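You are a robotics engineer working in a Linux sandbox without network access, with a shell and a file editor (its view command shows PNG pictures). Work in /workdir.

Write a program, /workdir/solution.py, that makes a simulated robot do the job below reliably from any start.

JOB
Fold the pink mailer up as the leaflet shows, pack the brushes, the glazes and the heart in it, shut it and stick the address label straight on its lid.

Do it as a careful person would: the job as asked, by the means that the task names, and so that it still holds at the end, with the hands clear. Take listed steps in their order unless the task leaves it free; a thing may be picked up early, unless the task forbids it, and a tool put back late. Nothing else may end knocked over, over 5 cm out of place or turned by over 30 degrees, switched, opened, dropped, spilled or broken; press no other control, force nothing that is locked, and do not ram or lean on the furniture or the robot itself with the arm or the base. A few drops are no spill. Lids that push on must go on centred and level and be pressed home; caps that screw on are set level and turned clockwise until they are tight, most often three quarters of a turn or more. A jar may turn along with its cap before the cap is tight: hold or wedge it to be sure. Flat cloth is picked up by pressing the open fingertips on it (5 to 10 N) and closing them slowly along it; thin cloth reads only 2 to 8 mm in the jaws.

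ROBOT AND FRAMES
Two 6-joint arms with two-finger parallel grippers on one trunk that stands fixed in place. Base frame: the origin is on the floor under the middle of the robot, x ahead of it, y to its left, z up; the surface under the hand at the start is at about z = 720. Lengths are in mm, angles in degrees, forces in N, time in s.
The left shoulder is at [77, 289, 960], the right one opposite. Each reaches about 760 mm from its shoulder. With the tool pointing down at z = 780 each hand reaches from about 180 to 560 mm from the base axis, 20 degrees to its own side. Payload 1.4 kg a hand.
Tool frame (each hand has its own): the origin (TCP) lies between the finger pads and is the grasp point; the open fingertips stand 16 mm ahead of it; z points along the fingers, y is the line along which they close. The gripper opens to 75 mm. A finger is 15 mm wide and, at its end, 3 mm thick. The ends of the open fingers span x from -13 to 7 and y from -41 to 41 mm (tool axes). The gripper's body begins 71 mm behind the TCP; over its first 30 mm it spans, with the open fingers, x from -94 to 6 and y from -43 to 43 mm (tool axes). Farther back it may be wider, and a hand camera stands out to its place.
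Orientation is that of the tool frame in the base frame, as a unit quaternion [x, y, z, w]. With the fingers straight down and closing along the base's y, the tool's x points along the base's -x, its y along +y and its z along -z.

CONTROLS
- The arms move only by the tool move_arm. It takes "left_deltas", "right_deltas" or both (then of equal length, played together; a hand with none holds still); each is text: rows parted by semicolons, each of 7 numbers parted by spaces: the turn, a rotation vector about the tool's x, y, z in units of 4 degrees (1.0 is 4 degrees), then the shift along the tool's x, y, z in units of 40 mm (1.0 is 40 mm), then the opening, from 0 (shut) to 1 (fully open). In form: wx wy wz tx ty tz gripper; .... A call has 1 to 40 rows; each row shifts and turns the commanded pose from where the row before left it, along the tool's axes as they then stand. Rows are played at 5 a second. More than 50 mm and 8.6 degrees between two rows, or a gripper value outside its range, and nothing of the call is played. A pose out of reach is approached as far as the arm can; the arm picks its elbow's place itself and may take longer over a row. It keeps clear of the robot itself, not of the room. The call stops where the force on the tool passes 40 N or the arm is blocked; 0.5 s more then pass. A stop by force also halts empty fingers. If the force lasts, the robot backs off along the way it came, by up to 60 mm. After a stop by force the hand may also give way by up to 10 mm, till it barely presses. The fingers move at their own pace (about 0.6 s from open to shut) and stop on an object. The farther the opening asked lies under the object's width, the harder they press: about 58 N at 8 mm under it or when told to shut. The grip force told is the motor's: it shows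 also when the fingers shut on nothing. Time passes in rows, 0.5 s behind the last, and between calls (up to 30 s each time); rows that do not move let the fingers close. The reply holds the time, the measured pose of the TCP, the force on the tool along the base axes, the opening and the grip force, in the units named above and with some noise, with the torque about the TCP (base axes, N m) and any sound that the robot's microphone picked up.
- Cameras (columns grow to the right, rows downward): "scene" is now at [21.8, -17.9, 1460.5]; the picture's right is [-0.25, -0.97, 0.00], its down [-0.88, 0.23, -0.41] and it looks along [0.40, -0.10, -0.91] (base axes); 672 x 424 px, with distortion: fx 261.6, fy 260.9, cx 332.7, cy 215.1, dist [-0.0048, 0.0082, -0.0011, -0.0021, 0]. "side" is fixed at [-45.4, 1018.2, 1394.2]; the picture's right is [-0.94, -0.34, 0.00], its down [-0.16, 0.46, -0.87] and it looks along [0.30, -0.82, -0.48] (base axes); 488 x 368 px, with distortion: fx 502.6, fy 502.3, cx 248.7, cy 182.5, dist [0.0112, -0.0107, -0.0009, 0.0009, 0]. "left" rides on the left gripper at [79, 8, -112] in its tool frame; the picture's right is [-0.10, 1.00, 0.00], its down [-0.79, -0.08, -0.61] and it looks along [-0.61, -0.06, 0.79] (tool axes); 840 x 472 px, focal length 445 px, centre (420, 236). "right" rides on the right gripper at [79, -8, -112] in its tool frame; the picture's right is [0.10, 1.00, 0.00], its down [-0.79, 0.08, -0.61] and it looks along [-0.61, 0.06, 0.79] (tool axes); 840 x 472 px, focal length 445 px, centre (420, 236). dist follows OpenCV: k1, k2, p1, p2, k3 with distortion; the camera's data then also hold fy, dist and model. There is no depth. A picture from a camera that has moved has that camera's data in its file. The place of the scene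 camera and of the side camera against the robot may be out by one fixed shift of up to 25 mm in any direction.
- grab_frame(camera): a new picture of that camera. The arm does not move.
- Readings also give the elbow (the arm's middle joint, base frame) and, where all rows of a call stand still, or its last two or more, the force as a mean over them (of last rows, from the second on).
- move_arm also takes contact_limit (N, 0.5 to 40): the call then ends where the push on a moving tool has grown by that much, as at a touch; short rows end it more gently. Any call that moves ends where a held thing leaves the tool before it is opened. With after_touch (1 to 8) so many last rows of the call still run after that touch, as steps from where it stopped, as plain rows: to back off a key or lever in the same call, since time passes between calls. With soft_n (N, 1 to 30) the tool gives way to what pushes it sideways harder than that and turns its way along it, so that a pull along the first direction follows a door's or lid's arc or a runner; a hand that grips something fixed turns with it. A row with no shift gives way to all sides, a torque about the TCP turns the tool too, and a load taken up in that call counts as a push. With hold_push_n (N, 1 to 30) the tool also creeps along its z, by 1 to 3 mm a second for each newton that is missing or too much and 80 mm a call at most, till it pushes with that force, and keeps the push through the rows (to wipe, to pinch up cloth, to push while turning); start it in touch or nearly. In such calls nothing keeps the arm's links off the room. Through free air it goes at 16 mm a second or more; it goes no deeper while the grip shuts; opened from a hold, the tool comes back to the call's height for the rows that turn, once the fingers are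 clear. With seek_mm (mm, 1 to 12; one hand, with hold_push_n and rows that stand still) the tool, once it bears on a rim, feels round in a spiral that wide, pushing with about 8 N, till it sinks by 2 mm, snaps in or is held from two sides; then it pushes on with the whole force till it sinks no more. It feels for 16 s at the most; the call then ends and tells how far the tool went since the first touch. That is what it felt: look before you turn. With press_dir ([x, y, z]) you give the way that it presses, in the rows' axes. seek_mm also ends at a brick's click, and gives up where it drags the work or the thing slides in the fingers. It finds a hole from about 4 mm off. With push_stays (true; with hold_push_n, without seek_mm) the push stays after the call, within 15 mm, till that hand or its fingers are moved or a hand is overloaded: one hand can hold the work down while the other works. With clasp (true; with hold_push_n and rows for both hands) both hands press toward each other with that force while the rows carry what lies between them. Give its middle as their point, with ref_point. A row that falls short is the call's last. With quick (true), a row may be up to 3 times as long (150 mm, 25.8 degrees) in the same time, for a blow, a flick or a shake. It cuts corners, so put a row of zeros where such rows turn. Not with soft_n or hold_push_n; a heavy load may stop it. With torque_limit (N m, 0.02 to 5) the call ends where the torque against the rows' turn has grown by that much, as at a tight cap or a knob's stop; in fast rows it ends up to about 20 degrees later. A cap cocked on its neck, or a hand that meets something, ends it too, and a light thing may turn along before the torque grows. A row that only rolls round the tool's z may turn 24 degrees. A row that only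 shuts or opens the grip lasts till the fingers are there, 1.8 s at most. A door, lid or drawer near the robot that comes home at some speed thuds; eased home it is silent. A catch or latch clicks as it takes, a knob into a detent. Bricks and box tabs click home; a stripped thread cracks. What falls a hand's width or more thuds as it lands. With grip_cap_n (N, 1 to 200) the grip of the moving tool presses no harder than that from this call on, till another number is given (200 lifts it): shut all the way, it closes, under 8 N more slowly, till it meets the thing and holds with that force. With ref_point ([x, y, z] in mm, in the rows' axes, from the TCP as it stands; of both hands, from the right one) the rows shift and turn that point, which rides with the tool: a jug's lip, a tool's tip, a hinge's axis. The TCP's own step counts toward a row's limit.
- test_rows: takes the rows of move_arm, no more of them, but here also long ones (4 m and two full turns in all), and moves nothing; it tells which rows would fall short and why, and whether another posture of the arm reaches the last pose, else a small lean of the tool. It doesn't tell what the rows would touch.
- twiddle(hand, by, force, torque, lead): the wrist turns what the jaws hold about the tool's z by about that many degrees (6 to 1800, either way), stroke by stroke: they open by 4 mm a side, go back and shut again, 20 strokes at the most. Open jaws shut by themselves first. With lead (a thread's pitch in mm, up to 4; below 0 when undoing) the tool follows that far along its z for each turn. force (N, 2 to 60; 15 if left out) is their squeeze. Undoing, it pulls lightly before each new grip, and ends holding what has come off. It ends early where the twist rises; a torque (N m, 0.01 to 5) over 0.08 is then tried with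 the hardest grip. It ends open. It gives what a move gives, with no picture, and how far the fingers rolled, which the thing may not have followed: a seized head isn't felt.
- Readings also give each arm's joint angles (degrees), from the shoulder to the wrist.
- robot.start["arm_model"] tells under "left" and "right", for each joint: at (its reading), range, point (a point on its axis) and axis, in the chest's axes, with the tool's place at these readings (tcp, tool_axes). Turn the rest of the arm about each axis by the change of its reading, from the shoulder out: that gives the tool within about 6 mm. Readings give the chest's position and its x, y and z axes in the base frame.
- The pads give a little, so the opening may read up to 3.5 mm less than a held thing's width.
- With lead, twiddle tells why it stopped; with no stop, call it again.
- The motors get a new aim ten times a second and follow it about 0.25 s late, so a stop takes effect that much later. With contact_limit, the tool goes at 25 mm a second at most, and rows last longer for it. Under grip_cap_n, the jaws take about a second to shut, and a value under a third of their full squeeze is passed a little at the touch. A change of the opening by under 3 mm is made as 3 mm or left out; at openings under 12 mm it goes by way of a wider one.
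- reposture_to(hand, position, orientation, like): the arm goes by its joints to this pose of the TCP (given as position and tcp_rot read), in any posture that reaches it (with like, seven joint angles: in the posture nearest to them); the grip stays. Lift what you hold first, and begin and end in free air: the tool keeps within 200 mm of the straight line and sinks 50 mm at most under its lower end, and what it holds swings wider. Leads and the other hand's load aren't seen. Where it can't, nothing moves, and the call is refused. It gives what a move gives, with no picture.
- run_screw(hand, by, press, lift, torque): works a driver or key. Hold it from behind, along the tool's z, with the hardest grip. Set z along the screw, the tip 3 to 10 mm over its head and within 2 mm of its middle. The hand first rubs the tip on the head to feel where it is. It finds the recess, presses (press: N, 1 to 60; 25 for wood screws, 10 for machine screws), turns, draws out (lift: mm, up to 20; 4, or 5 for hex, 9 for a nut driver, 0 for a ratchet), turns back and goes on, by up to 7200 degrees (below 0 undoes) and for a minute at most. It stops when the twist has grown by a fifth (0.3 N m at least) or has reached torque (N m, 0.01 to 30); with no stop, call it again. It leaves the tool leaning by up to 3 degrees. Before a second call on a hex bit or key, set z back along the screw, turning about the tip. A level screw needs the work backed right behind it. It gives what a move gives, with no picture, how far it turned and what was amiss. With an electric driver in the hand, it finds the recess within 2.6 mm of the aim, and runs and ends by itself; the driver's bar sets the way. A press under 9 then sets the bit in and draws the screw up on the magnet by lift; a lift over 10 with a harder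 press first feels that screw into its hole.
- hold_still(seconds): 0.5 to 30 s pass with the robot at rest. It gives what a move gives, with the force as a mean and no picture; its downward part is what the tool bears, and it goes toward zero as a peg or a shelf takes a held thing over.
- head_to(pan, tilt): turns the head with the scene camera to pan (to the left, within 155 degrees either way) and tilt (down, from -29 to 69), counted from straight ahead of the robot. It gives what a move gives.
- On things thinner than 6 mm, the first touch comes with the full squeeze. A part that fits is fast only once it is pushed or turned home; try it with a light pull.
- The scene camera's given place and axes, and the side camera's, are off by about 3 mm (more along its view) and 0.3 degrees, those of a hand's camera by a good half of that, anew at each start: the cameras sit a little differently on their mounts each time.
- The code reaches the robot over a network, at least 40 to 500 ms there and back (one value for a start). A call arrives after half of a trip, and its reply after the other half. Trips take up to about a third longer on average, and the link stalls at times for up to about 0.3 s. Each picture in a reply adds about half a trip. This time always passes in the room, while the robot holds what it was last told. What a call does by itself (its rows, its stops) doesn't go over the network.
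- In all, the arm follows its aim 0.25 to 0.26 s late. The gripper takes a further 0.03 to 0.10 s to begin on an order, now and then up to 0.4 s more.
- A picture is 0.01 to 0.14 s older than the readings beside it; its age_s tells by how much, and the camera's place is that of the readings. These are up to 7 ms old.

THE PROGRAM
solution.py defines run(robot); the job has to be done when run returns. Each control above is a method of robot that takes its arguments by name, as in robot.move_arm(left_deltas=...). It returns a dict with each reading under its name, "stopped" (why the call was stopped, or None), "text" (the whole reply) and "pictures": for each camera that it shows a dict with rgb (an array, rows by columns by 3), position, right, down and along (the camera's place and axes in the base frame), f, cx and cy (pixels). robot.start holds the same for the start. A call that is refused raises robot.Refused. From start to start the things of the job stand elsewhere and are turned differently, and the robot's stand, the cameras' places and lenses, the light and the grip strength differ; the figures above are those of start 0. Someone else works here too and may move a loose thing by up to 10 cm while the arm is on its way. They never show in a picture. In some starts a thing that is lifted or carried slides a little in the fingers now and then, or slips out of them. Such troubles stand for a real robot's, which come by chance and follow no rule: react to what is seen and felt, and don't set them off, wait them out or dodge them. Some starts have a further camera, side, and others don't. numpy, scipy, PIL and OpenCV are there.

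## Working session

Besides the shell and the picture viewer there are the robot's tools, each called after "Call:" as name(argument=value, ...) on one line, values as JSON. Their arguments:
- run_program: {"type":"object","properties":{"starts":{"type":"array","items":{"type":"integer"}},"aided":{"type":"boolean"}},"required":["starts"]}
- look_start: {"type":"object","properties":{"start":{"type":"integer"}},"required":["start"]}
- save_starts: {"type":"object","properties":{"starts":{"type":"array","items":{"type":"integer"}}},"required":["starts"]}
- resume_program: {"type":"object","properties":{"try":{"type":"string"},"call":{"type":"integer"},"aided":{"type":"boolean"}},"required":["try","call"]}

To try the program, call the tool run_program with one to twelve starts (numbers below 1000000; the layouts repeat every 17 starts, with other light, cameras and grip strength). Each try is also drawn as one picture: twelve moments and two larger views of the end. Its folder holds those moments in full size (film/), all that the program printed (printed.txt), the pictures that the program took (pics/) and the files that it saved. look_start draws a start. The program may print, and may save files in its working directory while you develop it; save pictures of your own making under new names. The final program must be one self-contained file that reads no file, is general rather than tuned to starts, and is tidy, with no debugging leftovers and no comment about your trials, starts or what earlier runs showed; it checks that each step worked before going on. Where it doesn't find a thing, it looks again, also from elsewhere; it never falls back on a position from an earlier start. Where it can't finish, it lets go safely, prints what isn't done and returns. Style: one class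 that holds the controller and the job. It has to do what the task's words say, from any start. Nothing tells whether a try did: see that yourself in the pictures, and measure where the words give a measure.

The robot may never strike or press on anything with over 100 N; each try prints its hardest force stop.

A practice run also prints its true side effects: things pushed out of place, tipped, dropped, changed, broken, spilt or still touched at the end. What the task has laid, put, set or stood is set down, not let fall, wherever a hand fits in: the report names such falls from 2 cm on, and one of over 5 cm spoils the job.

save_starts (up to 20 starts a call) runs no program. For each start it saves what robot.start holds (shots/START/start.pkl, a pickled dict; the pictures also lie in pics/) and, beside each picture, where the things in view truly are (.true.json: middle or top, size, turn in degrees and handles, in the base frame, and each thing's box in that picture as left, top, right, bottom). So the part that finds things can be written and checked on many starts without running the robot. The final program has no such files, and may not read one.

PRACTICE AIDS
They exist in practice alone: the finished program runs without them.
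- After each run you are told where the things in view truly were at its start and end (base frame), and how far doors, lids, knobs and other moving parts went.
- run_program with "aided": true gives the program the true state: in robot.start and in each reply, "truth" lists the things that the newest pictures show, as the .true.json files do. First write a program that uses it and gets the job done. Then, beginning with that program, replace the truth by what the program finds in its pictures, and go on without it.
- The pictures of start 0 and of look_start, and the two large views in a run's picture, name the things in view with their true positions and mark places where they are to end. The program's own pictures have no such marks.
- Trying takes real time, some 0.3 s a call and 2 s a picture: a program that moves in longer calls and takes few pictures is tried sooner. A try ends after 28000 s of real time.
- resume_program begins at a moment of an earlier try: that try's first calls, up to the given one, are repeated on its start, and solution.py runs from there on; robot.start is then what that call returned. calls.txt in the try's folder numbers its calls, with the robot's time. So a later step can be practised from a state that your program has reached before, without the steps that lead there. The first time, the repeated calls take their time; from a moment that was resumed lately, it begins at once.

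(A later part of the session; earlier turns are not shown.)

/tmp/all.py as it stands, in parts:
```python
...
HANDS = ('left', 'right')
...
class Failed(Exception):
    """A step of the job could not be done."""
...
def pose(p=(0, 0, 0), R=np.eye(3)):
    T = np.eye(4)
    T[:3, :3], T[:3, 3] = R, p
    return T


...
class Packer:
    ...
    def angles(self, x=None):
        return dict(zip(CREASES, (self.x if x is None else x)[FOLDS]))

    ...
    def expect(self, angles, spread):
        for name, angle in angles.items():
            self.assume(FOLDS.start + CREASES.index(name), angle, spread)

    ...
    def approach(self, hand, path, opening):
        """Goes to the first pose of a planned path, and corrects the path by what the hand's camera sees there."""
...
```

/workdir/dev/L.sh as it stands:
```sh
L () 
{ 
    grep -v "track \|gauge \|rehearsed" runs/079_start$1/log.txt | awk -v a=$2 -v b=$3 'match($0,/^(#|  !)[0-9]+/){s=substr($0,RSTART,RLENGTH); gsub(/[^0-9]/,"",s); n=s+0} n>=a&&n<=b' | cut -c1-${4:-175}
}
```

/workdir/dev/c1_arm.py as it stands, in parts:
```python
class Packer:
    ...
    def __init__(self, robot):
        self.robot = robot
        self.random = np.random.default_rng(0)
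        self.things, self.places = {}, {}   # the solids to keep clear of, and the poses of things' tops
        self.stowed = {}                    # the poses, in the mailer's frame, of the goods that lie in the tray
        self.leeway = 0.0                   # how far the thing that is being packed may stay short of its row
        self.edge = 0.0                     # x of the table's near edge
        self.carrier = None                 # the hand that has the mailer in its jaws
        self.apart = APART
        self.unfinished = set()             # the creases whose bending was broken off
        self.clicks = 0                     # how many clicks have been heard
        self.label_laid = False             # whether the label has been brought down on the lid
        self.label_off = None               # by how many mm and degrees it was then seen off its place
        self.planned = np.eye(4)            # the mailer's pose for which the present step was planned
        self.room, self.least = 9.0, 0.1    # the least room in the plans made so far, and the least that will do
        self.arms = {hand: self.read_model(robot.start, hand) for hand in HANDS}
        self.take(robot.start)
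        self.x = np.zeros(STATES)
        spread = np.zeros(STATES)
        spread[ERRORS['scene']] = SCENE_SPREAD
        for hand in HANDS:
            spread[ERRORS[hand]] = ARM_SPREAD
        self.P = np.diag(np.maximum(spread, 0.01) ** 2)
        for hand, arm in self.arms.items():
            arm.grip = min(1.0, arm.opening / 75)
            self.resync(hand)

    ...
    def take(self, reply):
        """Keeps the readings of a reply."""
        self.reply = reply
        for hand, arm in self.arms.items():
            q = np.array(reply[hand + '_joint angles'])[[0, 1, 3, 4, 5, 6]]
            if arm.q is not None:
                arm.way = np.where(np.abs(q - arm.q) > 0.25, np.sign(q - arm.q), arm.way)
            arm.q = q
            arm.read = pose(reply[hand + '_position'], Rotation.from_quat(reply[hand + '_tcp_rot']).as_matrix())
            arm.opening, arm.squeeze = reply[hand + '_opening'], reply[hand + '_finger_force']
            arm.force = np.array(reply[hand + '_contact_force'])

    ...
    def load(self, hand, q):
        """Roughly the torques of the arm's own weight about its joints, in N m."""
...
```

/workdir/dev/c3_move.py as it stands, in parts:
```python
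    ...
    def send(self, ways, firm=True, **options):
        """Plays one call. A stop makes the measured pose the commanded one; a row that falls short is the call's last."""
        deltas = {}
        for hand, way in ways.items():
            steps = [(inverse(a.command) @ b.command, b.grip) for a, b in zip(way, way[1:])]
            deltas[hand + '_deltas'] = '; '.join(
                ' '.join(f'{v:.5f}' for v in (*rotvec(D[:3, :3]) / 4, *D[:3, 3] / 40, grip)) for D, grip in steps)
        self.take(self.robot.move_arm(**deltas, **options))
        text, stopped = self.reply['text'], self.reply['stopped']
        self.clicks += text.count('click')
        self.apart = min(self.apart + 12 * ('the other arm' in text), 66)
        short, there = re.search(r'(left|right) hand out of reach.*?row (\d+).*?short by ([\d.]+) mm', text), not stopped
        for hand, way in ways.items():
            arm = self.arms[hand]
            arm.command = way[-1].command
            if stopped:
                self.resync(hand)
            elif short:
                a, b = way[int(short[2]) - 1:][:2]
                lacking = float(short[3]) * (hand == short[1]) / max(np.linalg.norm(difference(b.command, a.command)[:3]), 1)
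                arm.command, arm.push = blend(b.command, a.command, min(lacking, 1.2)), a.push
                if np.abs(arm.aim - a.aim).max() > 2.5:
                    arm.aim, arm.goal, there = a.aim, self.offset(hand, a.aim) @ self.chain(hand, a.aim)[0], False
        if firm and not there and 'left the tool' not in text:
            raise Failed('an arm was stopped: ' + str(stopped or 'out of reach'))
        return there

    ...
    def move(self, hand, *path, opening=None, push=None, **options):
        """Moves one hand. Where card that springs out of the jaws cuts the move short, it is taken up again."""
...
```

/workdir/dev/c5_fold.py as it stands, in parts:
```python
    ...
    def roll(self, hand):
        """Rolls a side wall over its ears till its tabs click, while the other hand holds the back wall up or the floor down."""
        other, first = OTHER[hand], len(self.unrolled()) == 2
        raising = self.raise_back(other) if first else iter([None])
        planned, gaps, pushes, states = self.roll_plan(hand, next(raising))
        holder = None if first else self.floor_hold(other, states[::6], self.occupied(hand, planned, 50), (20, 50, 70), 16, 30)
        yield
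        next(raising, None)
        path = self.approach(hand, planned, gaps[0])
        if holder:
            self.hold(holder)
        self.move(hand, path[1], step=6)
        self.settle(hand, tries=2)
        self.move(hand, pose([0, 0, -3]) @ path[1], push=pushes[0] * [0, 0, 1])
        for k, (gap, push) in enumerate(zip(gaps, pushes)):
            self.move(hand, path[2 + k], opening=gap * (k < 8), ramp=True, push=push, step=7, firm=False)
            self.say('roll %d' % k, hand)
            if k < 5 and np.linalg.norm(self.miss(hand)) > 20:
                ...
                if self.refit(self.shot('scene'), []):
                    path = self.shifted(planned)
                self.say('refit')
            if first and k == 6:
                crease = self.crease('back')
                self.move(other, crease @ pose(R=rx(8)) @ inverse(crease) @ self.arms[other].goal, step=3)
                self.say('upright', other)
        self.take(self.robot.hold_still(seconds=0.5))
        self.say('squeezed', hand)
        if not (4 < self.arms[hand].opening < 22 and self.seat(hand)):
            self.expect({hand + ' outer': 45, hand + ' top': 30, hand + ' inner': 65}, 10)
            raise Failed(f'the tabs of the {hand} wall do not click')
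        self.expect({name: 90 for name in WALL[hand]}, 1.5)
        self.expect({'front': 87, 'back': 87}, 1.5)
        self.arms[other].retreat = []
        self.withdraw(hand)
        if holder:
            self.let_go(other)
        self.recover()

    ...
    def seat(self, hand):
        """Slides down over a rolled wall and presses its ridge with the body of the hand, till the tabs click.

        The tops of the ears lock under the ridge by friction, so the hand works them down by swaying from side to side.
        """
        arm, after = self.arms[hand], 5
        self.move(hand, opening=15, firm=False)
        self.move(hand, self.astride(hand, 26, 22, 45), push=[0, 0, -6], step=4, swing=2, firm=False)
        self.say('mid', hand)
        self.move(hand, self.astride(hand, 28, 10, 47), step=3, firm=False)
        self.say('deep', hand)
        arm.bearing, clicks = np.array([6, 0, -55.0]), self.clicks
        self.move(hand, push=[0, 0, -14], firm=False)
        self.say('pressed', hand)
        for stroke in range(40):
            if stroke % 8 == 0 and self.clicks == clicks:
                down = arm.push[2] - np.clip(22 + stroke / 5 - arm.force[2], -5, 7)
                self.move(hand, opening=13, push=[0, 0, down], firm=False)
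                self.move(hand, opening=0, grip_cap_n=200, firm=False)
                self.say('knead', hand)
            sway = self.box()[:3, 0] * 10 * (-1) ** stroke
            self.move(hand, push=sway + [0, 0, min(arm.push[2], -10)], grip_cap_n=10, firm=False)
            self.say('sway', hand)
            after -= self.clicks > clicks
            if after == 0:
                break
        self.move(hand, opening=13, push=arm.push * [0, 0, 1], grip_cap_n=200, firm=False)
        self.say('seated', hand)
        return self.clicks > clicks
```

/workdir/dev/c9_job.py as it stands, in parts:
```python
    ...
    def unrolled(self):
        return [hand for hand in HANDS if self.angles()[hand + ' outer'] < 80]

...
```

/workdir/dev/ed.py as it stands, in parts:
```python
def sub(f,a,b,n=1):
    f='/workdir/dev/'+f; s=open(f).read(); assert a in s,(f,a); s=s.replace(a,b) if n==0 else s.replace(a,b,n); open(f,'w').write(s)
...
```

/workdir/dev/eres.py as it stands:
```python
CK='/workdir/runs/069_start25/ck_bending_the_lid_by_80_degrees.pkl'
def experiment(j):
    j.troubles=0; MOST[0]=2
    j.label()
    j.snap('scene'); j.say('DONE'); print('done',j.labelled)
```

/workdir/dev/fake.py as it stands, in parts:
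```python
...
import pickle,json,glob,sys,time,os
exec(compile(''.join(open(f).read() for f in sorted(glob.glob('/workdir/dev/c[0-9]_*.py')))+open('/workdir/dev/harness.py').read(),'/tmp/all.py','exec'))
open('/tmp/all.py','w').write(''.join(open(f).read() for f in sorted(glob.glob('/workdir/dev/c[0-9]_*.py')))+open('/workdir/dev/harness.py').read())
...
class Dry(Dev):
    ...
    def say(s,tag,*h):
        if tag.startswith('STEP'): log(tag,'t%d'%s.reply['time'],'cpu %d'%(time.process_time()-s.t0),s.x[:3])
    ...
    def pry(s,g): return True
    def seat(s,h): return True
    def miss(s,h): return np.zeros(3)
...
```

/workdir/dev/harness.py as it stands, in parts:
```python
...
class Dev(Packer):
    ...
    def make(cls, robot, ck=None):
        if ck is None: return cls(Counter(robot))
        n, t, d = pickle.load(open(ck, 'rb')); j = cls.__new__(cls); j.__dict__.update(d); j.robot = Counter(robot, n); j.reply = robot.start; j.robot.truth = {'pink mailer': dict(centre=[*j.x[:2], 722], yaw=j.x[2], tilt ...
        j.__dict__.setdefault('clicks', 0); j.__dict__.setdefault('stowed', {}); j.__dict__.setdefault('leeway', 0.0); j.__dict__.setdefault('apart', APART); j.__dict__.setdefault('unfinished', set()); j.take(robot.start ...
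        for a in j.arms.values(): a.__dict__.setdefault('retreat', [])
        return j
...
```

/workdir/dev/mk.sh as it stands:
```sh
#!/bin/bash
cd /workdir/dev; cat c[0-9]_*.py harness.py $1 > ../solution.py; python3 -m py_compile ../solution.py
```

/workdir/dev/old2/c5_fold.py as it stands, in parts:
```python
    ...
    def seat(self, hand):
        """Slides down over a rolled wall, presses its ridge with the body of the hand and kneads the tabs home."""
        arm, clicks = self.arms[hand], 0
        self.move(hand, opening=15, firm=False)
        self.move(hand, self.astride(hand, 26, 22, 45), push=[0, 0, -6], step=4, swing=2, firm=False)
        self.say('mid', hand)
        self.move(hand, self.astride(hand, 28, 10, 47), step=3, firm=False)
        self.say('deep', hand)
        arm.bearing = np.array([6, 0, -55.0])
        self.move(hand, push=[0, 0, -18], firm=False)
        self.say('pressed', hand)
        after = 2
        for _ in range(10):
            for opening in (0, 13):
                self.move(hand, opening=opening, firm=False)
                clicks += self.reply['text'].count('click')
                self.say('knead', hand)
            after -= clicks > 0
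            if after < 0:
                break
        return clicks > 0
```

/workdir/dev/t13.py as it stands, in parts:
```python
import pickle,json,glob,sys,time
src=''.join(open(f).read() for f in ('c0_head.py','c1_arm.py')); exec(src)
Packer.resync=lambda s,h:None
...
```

```bash
cd /workdir; . dev/L.sh; L 45 425 480 | grep -v "sway"; grep -h -c click runs/079_start*/log.txt | tr '\n' ' '; for r in runs/079_start*; do echo $r $(grep -o "![0-9]* .*heard: [a-z, ]*" $r/log.txt | sed "s/\[.*heard://; s/click/c/g"); done
```

```text
#430 t1063 knead l miss[0.1 7.7 6.5] F[-5 -3 28] o10 | lfe90 lbe90 lo90 li108
#439 t1076 seated l miss[1.3 7.1 5.3] F[-6 -2 28] o14 | lfe90 lbe90 lo90 lt68 li109
  TROUBLE walls the tabs of the left wall do not click fold_walls:2388 perform:1288 roll:1832
  realign left [-12.4  -6.2 -28.4]
  realign right [  6.6 -17.5 -13.8]
#448 t1097 watched | box[414, -23, 721] y-76 t0 F87 B89 lfe89 lbe89 rfe89 rbe89 lo89 lt69 li108 ro89 rt90 ri88 | off [3.3 0.4 0.5] lt-56 li-44 
#448 t1097 STEP roll | box[414, -23, 721] y-76 t0 F87 B89 lfe89 lbe89 rfe89 rbe89 lo89 lt69 li108 ro89 rt90 ri88 | off [3.3 0.4 0.5] lt-56 li-44 
MARK wall0 call 448 time 1097 cpu 81
MARK tray call 448 time 1097 cpu 81
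#453 t1116 holds r miss[ 4.1 -4.9 -2.1] F[ 0 -2 22] o30 | 
#454 t1118 wing 0 l miss[-0.  -0.6  1.4] F[0 0 0] o20 | 
#455 t1120 wing 10 l miss[-1.8  4.8 -0.1] F[-2  2 -1] o30 | lw8
#456 t1121 wing 35 l miss[-7.8 17.4  1.1] F[-3  5 -1] o45 | box[414, -23, 721] y-75 t0 lw14
#457 t1122 wing 60 l miss[-4.  11.   1.3] F[-2  2  0] o55 | box[413, -23, 721] y-75 t0 B91 lt52 li65 lw45
#458 t1123 wing 90 l miss[-3.9  6.2  0.4] F[-3 -1  1] o52 | li64 lw83
#459 t1125 wing 112 l miss[-1.8 -1.3 -0.1] F[-2 -3  0] o42 | B89 lw114
#460 t1126 wing 132 l miss[-3.  -0.9  0.6] F[-2 -1  1] o30 | B88 lw132
#462 t1128 wing 155 l miss[-0.1  1.6  2. ] F[-2  0  1] o18 | lw155
#463 t1137 held l miss[0.9 1.3 2.5] F[-3 -2  0] o15 | box[414, -23, 721] y-75 t0 lw159
#472 t1156 watched | box[414, -23, 721] y-75 t0 F87 B88 lfe89 lbe89 rfe89 rbe89 lo89 lt53 li64 ro89 rt90 ri88 lw95 | off [ 2.7 -0.3  0.2] lt-37 li+6 lw-6 
#472 t1156 STEP bending the wing by 80 degrees | box[414, -23, 721] y-75 t0 F87 B88 lfe89 lbe89 rfe89 rbe89 lo89 lt53 li64 ro89 rt90 ri88 lw95 | off [ 2.7 -0.3  0.2] lt-37 li+
#479 t1202 pinched l miss[-0.  -0.6  0.2] F[-3 -2  0] o2 | box[415, -22, 722] y-75 t1 F88 lo51
2 2 2 2 2 2 2 3 2 2 2 3 runs/079_start42 !329 c, c !398 c, c
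runs/079_start44 !317 c, c
runs/079_start45 !349 c, c !552 thud
runs/079_start46 !325 c, c !390 c, c
runs/079_start47 !381 c, c !441 c, c
runs/079_start51 !353 c, c !409 c, c
runs/079_start53 !331 c, c !390 c, c
runs/079_start54 !555 c, c !619 c, c
runs/079_start55 !361 c, c !428 c, c
runs/079_start56 !361 c, c !419 c, c
runs/079_start58 !353 c, c !419 c, c
runs/079_start60 !306 c, c !442 c, c
```

```bash
cd /workdir; for r in runs/079_start* runs/077_start*; do grep -E "^#[0-9]+ t[0-9]+ (roll [5678]|squeezed|mid|deep|seated) " $r/log.txt | python3 -c "
import sys,re
st={};out=''
for l in sys.stdin:
    tag=re.search(r't\d+ (roll \d|\w+) (\w)',l); h=tag[2]
    for k,v in re.findall(r' ([lr][oti]|[lr][fb]e)(-?\d+)',l.split('|')[1]): st[k]=v
    o=re.search(r' o(\d+)',l)[1]; z=re.search(r'miss\[(.*?)\]',l)[1].split()[2]
    if tag[1]=='roll 5': out+='\n$r'[-13:].replace('runs/','').replace('_start','_')+' '+h+' ears %s/%s '%(st.get(h+'fe'),st.get(h+'be'))
    if tag[1] in('roll 6','roll 7','roll 8','mid','deep','seated'): out+='| %s %s/%s o%s z%.0f '%(tag[1][-3:].strip('l '),st.get(h+'t'),st.get(h+'i'),o,float(z))
print(out.replace('9_','\n9_').replace('7_','\n7_'),end='')
"; done | sed 's/^ *//' | cut -c1-170
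```

```text
s/07
9_42 l ears 104/103 | 6 73/39 o34 z4 | 7 85/62 o21 z5 | 8 85/80 o13 z9 | mid 86/79 o16 z15 | eep 81/84 o17 z22 | ted 88/91 o13 z2 s/07
9_42 r ears 92/91 | 6 20/104 o34 z3 | 7 16/133 o21 z3 | 8 37/131 o11 z7 | mid 41/127 o16 z7 | eep 46/124 o15 z10 | ted 89/90 o13 z0 s/07
9_44 l ears None/106 | 6 71/41 o34 z3 | 7 79/63 o22 z7 | 8 77/91 o12 z10 | mid 78/91 o16 z9 | eep 81/98 o15 z2 | ted 81/85 o13 z-11 s/07
9_45 r ears 102/104 | 6 72/42 o34 z3 | 7 77/74 o21 z4 | 8 74/96 o12 z8 | mid 73/98 o14 z10 | eep 70/102 o15 z13 | ted 90/89 o13 z3 s/07
9_45 l ears 91/91 | 6 75/48 o34 z-1 | 7 98/55 o21 z-2 | 8 95/66 o16 z2 | mid 94/68 o17 z16 | eep 89/73 o18 z26 | ted 68/109 o14 z5 s/07
9_46 l ears None/106 | 6 73/39 o35 z3 | 7 80/64 o22 z5 | 8 80/87 o12 z9 | mid 82/85 o16 z11 | eep 79/88 o17 z18 | ted 79/89 o13 z-0 s/07
9_46 r ears 92/91 | 6 58/61 o34 z2 | 7 79/70 o21 z4 | 8 82/84 o13 z8 | mid 80/87 o16 z12 | eep 77/89 o17 z18 | ted 90/88 o13 z1 s/07
9_47 l ears 101/105 | 6 72/37 o35 z4 | 7 75/69 o21 z8 | 8 76/93 o11 z11 | mid 78/91 o16 z8 | eep 75/93 o16 z14 | ted 91/88 o13 z-6 s/07
9_47 r ears 92/91 | 6 72/48 o34 z3 | 7 95/54 o20 z5 | 8 98/62 o14 z9 | mid 96/65 o14 z23 | eep 85/80 o13 z0 | ted 90/90 o13 z-42 s/07
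9_51 r ears 105/101 | 6 67/45 o35 z4 | 7 86/65 o20 z3 | 8 87/77 o14 z6 | mid 84/80 o17 z13 | eep 81/83 o17 z23 | ted 90/90 o14 z2 s/07
9_51 l ears 88/87 | 6 63/39 o35 z8 | 7 73/60 o22 z11 | 8 81/86 o11 z15 | mid 83/83 o16 z15 | eep 79/87 o16 z23 | ted 87/91 o12 z2 s/07
9_53 l ears None/106 | 6 71/47 o35 z2 | 7 86/69 o21 z2 | 8 83/83 o15 z6 | mid 77/91 o16 z10 | eep 74/95 o16 z15 | ted 83/95 o13 z2 s/07
9_53 r ears 93/93 | 6 55/62 o34 z3 | 7 75/77 o20 z4 | 8 76/92 o12 z8 | mid 75/94 o15 z15 | eep 69/106 o13 z10 | ted 89/90 o13 z6 s/07
9_54 r ears 105/104 | 6 69/43 o34 z4 | 7 61/91 o23 z5 | 8 63/115 o9 z7 | mid 52/121 o14 z3 | eep 53/120 o14 z9 | ted 65/112 o11 z-0 s/07
9_54 r ears 88/89 | 6 49/101 o30 z-7 | 7 55/112 o19 z-7 | 8 58/120 o8 z-5 | mid 63/111 o15 z-8 | eep 71/103 o15 z4 | ted 86/93 o13 z3 s/07
9_54 l ears 99/95 | 6 15/109 o34 z-1 | 7 13/133 o22 z1 | 8 32/133 o12 z4 | mid 42/127 o15 z2 | eep 47/124 o15 z5 | ted 89/90 o13 z-12 s/07
9_55 r ears 97/103 | 6 80/39 o34 z1 | 7 89/61 o21 z1 | 8 88/76 o14 z5 | mid 84/81 o17 z12 | eep 81/83 o17 z21 | ted 85/94 o13 z-8 s/07
9_55 l ears 92/91 | 6 85/35 o34 z0 | 7 98/49 o21 z3 | 8 95/67 o14 z7 | mid 93/66 o17 z19 | eep 93/67 o18 z26 | ted 90/89 o13 z2 s/07
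9_56 l ears None/107 | 6 74/37 o34 z5 | 7 78/70 o21 z6 | 8 78/91 o12 z10 | mid 76/94 o16 z7 | eep 73/99 o16 z8 | ted 73/88 o13 z-2 s/07
9_56 r ears 93/92 | 6 58/66 o32 z0 | 7 72/78 o23 z1 | 8 73/98 o12 z5 | mid 70/104 o15 z-9 | eep 70/104 o15 z4 | ted 89/90 o13 z3 s/07
9_58 l ears 97/103 | 6 78/38 o34 z3 | 7 83/65 o20 z6 | 8 82/84 o12 z11 | mid 79/88 o15 z19 | eep 69/110 o9 z8 | ted 90/88 o13 z-1 s/07
9_58 r ears 91/91 | 6 18/113 o34 z-1 | 7 14/138 o20 z0 | 8 39/130 o11 z4 | mid 48/124 o14 z2 | eep 53/121 o13 z7 | ted 91/88 o13 z2 s/07
9_60 l ears 103/105 | 6 72/39 o35 z5 | 7 79/63 o21 z8 | 8 77/90 o12 z12 | mid 78/90 o15 z14 | eep 71/101 o15 z0 | ted 90/90 o13 z-14 s/07
9_60 r ears 90/89 | 6 67/51 o34 z2 | 7 98/53 o21 z1 | 8 95/67 o15 z5 | mid 97/64 o17 z16 | eep 94/66 o18 z26 | ted 94/66 o17 z-0 s/07
9_60 r ears 89/89 | 6 55/87 o32 z-4 | 7 72/92 o20 z-2 | 8 70/109 o8 z1 | mid 69/109 o16 z-10 | eep 69/109 o16 z3 | ted 91/89 o13 z1 s/07
7_29 l ears 104/106 | 6 72/41 o34 z3 | 7 84/63 o21 z5 | 8 82/84 o13 z9 | mid 79/88 o15 z18 | eep 71/101 o15 z0 | ted 89/90 o13 z-11 s/07
7_29 r ears 93/None | 6 16/112 o34 z-0 | 7 13/135 o21 z2 | 8 35/132 o12 z5 | mid 45/125 o14 z5 | eep 62/112 o14 z7 | ted 62/88 o13 z2 s/07
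7_31 l ears 100/105 | 6 53/67 o34 z2 | 7 68/87 o22 z-1 | 8 70/109 o9 z0 | mid 68/109 o15 z-12 | eep 68/108 o15 z2 | ted 84/95 o13 z1 s/07
7_31 r ears None/None | 6 16/104 o35 z3 | 7 13/133 o21 z4 | 8 34/132 o12 z8 | mid 39/128 o16 z7 | eep 46/125 o15 z8 | ted 88/91 o12 z-4 s/07
7_32 l ears 102/105 | 6 72/44 o34 z3 | 7 78/72 o21 z4 | 8 74/95 o12 z8 | mid 74/96 o16 z3 | eep 74/97 o16 z7 | ted 74/88 o13 z-1 s/07
7_32 r ears None/92 | 6 14/115 o34 z0 | 7 10/139 o20 z2 | 8 35/132 o12 z6 | mid 44/126 o16 z-0 | eep 53/118 o15 z8 | ted 53/90 o13 z0 s/07
7_33 l ears None/114 | 6 77/49 o34 z-5 | 7 82/76 o20 z-5 | 8 81/86 o14 z-0 | mid 76/92 o16 z6 | eep 74/94 o16 z15 | ted 88/92 o13 z-1 s/07
7_33 r ears 94/92 | 6 14/114 o32 z-1 | 7 11/137 o23 z0 | 8 39/130 o11 z4 | mid 44/126 o15 z1 | eep 49/123 o15 z7 | ted 49/89 o13 z-3 s/07
7_35 l ears 102/105 | 6 69/41 o35 z4 | 7 79/62 o22 z8 | 8 78/89 o11 z12 | mid 77/90 o14 z20 | eep 76/91 o15 z27 | ted 83/97 o14 z-7 s/07
7_35 r ears 93/None | 6 14/117 o35 z-2 | 7 11/139 o21 z-0 | 8 36/132 o12 z4 | mid 44/126 o15 z0 | eep 62/111 o15 z5 | ted 86/93 o13 z1 s/07
7_37 l ears None/None | 6 71/41 o34 z8 | 7 78/66 o20 z10 | 8 82/84 o12 z14 | mid 75/93 o16 z12 | eep 75/94 o16 z17 | ted 91/88 o13 z-6 s/07
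7_37 r ears 90/None | 6 15/115 o35 z-4 | 7 12/136 o22 z1 | 8 41/129 o10 z4 | mid 46/125 o15 z-4 | eep 62/111 o14 z4 | ted 62/88 o13 z-3 s/07
7_38 r ears None/None | 6 79/42 o35 z0 | 7 85/70 o22 z-1 | 8 82/84 o14 z3 | mid 80/86 o17 z9 | eep 73/97 o16 z10 | ted 91/88 o13 z1 s/07
7_38 l ears 87/86 | 6 -11/126 o58 z-2 | 7 -6/120 o59 z11 | 8 -6/120 o59 z13 s/07
7_39 l ears 103/106 | 6 73/38 o34 z4 | 7 78/62 o22 z8 | 8 76/92 o11 z12 | mid 77/92 o15 z14 | eep 71/101 o15 z0 | ted 90/90 o13 z-11 s/07
7_39 r ears 93/92 | 6 18/104 o34 z2 | 7 15/133 o21 z3 | 8 35/131 o12 z7 | mid 41/127 o16 z7 | eep 46/124 o15 z8 | ted 86/93 o13 z-2 s/07
7_40 l ears 104/105 | 6 71/43 o34 z2 | 7 75/71 o21 z5 | 8 72/98 o11 z9 | mid 72/100 o15 z-4 | eep 71/101 o16 z2 | ted 90/89 o13 z0 s/07
7_40 r ears 91/90 | 6 14/108 o35 z2 | 7 11/131 o22 z5 | 8 21/137 o13 z9 | mid 36/129 o16 z10 | eep 45/125 o15 z7 | ted 92/88 o14 z-6 
```

```bash
cd /workdir; . dev/L.sh; L 54 440 512 150 | awk '!/sway/ || NR%5==0'; L 45 400 440 150 | awk '!/sway/ || NR%4==0'; grep -h MARK runs/079_start{45,60,47,55}/log.txt | grep -E "wall[12]"
```

```text
#440 t1162 roll 3 r miss[-2.   0.1 -2.4] F[ 2  2 -1] o70 | box[390, -50, 722] y-80 t1 ro70 rt7 ri27
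#441 t1162 refit | box[390, -50, 722] y-80 t1 F81 B81 L-2 lfe96 lbe92 rfe89 rbe99 li16 ro70 rt7 ri27 | off [-9.7 -7.7  0.6] F-9 rfe+4 rt+17 ri+4 
#442 t1165 roll 4 r miss[ 0.6  1.1 -1.7] F[3 1 0] o59 | box[390, -49, 722] y-80 t1 rfe103 rbe102 ro92 rt10 ri30
#443 t1166 roll 5 r miss[-4.4  2.3  3.9] F[1 1 1] o49 | box[390, -49, 722] y-80 t0 rfe105 rbe104 rt33 ri40
#444 t1169 roll 6 r miss[-2.6  3.4  4. ] F[ 1 -2  3] o34 | rfe95 rbe99 ro91 rt69 ri43
#445 t1170 upright l miss[-7.4 -0.9  4.6] F[-1 -1 10] o2 | box[390, -50, 726] y-80 t4 F78 B84 lfe97 lbe94 rfe90 rbe93 ro89 ri56
#446 t1172 roll 7 r miss[1.2 3.6 4.6] F[ 0 -1  3] o23 | box[390, -51, 726] y-81 t5 lfe98 rfe89 rbe89 ro88 rt61 ri91
#447 t1173 roll 8 r miss[0.1 3.8 7.2] F[ 1 -7  9] o9 | B85 rbe90 ro90 rt63 ri115
#448 t1174 squeezed r miss[-0.4  3.7  7.5] F[ 0 -7 10] o8 | lfe99 lbe95
#450 t1178 mid r miss[-1.1  4.1  3.2] F[0 0 7] o14 | box[388, -53, 727] y-82 t5 B80 rbe89 rt52 ri121
#451 t1180 deep r miss[-1.   1.9  8.6] F[ 2 -3 20] o14 | box[387, -53, 727] y-83 t5 B81 rbe90 rt53 ri120
#452 t1181 pressed r miss[-0.9  2.   8.3] F[ 3 -7 28] o14 | lfe100 rt54 ri119
  !453 ['stopped in row 1 (right hand): the held thing left the tool; the commanded pose is now the measured one']
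#455 t1185 knead r miss[0.3 4.2 8.4] F[ 4 -6 26] o9 | box[389, -52, 727] y-83 t5 lbe96 rt58 ri121
#456 t1186 sway r miss[5.9 2.5 4.9] F[-7 -7 27] o9 | box[389, -52, 726] y-83 t5 rt59 ri120
#461 t1194 sway r miss[-5.2  5.3  7.9] F[ 7 -6 24] o9 | box[389, -50, 726] y-82 t4
#465 t1200 knead r miss[-1.4  3.8  5.8] F[ 1 -5 24] o9 | box[388, -50, 726] y-82 t4 rbe89 rt61 ri118
#467 t1203 sway r miss[-5.9  4.8  7.6] F[ 7 -3 23] o9 | box[388, -50, 726] y-82 t4 rt60
#472 t1211 sway r miss[4.5 1.4 4.3] F[-9 -3 26] o9 | box[389, -50, 726] y-82 t4 rbe89 rt61
#475 t1215 knead r miss[-1.5  4.3  5.4] F[ 2 -6 28] o9 | box[388, -49, 726] y-82 t4 rbe89 rt62 ri117
#478 t1220 sway r miss[3.4 3.3 4.8] F[-7 -5 26] o9 | 
#483 t1228 sway r miss[-6.2  5.2  7.5] F[ 6 -3 25] o9 | rbe90 rt61
#485 t1231 knead r miss[-0.9  3.1  4.6] F[ 0 -4 27] o9 | box[388, -49, 726] y-82 t4 rbe89 rt62
#489 t1237 sway r miss[-6.1  4.4  6.8] F[ 7 -2 24] o9 | box[388, -49, 726] y-82 t4
#495 t1247 knead r miss[-2.2 -2.1 -0.7] F[ 0  0 27] o9 | rbe89 rt62
#500 t1255 sway r miss[ 4.8 -1.8 -2. ] F[-10  -3  27] o9 | rbe89
#504 t1262 seated r miss[-1.8 -1.4 -0.2] F[-1  0 26] o11 | rt65 ri112
  TROUBLE walls the tabs of the right wall do not click fold_walls:2392 perform:1288 roll:1832
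  realign left [ 4.3  4.3 14.2]
#400 t1018 knead l miss[ 4.1  8.3 17.7] F[ -9 -10  25] o18 | lfe90 lbe90 lo90 lt81 li84
#403 t1022 sway l miss[ 6.4  9.5 19. ] F[-12  -9  20] o18 | lfe90 lbe90 lo90 lt80 li85
#407 t1029 sway l miss[ 6.5  9.1 17.9] F[-13  -8  21] o18 | lfe90 lbe90 lo90 lt79 li87
#410 t1033 knead l miss[ 2.7  9.  15.5] F[ -8 -10  24] o15 | lfe90 lbe90 lo90 lt73 li97
#412 t1036 sway l miss[-3.7  7.5  9. ] F[ 4 -6 22] o15 | lfe89 lbe89 lo89 lt73
#416 t1042 sway l miss[-3.8  7.8  7.5] F[ 3 -3 22] o14 | 
#420 t1048 knead l miss[0.6 9.3 9.2] F[-5 -3 28] o12 | lt70 li106
#421 t1049 sway l miss[ 3.6  9.9 11.2] F[-10  -5  27] o12 | lt69
#425 t1055 sway l miss[ 3.3 10.1 10.9] F[-11  -4  27] o11 | li107
#430 t1063 knead l miss[0.1 7.7 6.5] F[-5 -3 28] o10 | lfe90 lbe90 lo90 li108
#434 t1068 sway l miss[-7.   6.   1.2] F[ 3 -3 28] o10 | lfe89 lbe89 lo89
#438 t1075 sway l miss[-6.9  5.8  1.5] F[ 2 -2 27] o10 | lo89 li108
#439 t1076 seated l miss[1.3 7.1 5.3] F[-6 -2 28] o14 | lfe90 lbe90 lo90 lt68 li109
  TROUBLE walls the tabs of the left wall do not click fold_walls:2388 perform:1288 roll:1832
  realign left [-12.4  -6.2 -28.4]
  realign right [  6.6 -17.5 -13.8]
MARK wall2 call 297 time 836 cpu 62
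MARK wall1 call 363 time 955 cpu 75
MARK wall2 call 262 time 743 cpu 55
MARK wall1 call 321 time 852 cpu 62
MARK wall1 call 405 time 995 cpu 68
MARK wall1 call 414 time 1017 cpu 73
MARK wall2 call 334 time 926 cpu 66
MARK wall1 call 397 time 1044 cpu 74
MARK wall2 call 292 time 829 cpu 53
MARK wall2 call 310 time 872 cpu 62
MARK wall1 call 377 time 999 cpu 70
```

```bash
cd /workdir/dev; cat res.sh; cat > /tmp/e5.py <<'E'
from ed import *
sub('c1_arm.py','''        self.reply = reply
''','''        self.reply = reply
        self.clicks += reply['text'].count('click')
''')
sub('c3_move.py','''        self.clicks += text.count('click')
''','')
sub('c1_arm.py','''        self.clicks = 0                     # how many clicks have been heard
''','''        self.clicks = 0                     # how many clicks have been heard since a wall was begun
        self.seated = set()                 # the side walls whose tabs have clicked
''')
sub('c5_fold.py','''        next(raising, None)
        path = self.approach(hand, planned, gaps[0])
''','''        next(raising, None)
        path, self.clicks = self.approach(hand, planned, gaps[0]), 0
''')
sub('c5_fold.py','''        self.say('squeezed', hand)
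        if not (4 < self.arms[hand].opening < 22 and self.seat(hand)):
            self.expect({hand + ' outer': 45, hand + ' top': 30, hand + ' inner': 65}, 10)
            raise Failed(f'the tabs of the {hand} wall do not click')
''','''        self.say('squeezed', hand)
        if 4 < self.arms[hand].opening < 22:
            self.seat(hand)
        if not self.clicks:
            self.expect({hand + ' outer': 45, hand + ' top': 40, hand + ' inner': 65}, 10)
            raise Failed(f'the tabs of the {hand} wall do not click')
        self.seated.add(hand)
''')
sub('c5_fold.py','''        arm, after = self.arms[hand], 5
        self.move(hand, opening=15, firm=False)
''','''        arm, after = self.arms[hand], 5
        if arm.opening > 12.5:      # the tabs may have met the floor too early
            self.move(hand, pose([0, 0, 6]) @ arm.goal, push=[0, 0, 5], step=3, firm=False)
            self.say('tugged', hand)
        self.move(hand, opening=15, push=[0, 0, 0], firm=False)
''')
sub('c5_fold.py','''        arm.bearing, clicks = np.array([6, 0, -55.0]), self.clicks
''','''        arm.bearing = np.array([6, 0, -55.0])
''')
sub('c5_fold.py','''            if stroke % 8 == 0 and self.clicks == clicks:''','''            if stroke % 8 == 0 and self.clicks < 2:''')
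sub('c5_fold.py','''            after -= self.clicks > clicks
''','''            after -= self.clicks > 1
''')
sub('c5_fold.py','''        self.say('seated', hand)
        return self.clicks > clicks
''','''        self.say('seated', hand)
''')
sub('c9_job.py','''        return [hand for hand in HANDS if self.angles()[hand + ' outer'] < 80]''','''        return [hand for hand in HANDS if hand not in self.seated]''')
sub('harness.py',"j.__dict__.setdefault('clicks', 0);","j.__dict__.setdefault('clicks', 0); j.__dict__.setdefault('seated', {h for h in HANDS if j.angles()[h + ' outer'] > 80});")
sub('fake.py',"def seat(s,h): return True","def seat(s,h): s.clicks=2")
E
PYTHONPATH=. python3 /tmp/e5.py; cd ..; python3 -c "
import pickle;print(repr(pickle.load(open('shots/0/start.pkl','rb'))['text'][:80]))"; bash dev/res.sh runs/079_start45/ck_wall1.pkl 1 "j.perform(j.roll, j.unrolled(), 'second wall')"
```

```text
#!/bin/bash
# res.sh <ck file> [most troubles] [python body]
cd /workdir; body=${3:-"j.fold(); j.fill(); j.shut(); j.label()"}
cat > dev/eres.py <<F
CK='$(realpath $1)'
def experiment(j):
    j.troubles=0; MOST[0]=${2:-3}
    $body
    j.snap('scene'); j.say('DONE'); print('done',j.label_off)
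F
bash dev/mk.sh eres.py; python3 -c "
import pickle; from types import SimpleNamespace
print('call',pickle.load(open('$1','rb'))[0])"
'time: 0.0\nleft_position: [314.1, 113.5, 936.9]\nleft_tcp_rot: [0.005, 1.0, 0.004,'
call 363
```

```bash
cd /workdir; ls runs | tail -15; wc -l dev/c*.py; cat dev/L.sh; cat dev/res.sh
```

```text
077_start41
077_start43
078_start0
079_start42
079_start44
079_start45
079_start46
079_start47
079_start51
079_start53
079_start54
079_start55
079_start56
079_start58
079_start60
   328 dev/c0_head.py
   135 dev/c1_arm.py
   368 dev/c2_see.py
   126 dev/c3_move.py
   347 dev/c4_plan.py
   590 dev/c5_fold.py
   113 dev/c6_lid.py
   182 dev/c7_pack.py
   161 dev/c8_label.py
   126 dev/c9_job.py
  2476 total
L () 
{ 
    grep -v "track \|gauge \|rehearsed" runs/079_start$1/log.txt | awk -v a=$2 -v b=$3 'match($0,/^(#|  !)[0-9]+/){s=substr($0,RSTART,RLENGTH); gsub(/[^0-9]/,"",s); n=s+0} n>=a&&n<=b' | cut -c1-${4:-175}
}
#!/bin/bash
# res.sh <ck file> [most troubles] [python body]
cd /workdir; body=${3:-"j.fold(); j.fill(); j.shut(); j.label()"}
cat > dev/eres.py <<F
CK='$(realpath $1)'
def experiment(j):
    j.troubles=0; MOST[0]=${2:-3}
    $body
    j.snap('scene'); j.say('DONE'); print('done',j.label_off)
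F
bash dev/mk.sh eres.py; python3 -c "
import pickle; from types import SimpleNamespace
print('call',pickle.load(open('$1','rb'))[0])"
```

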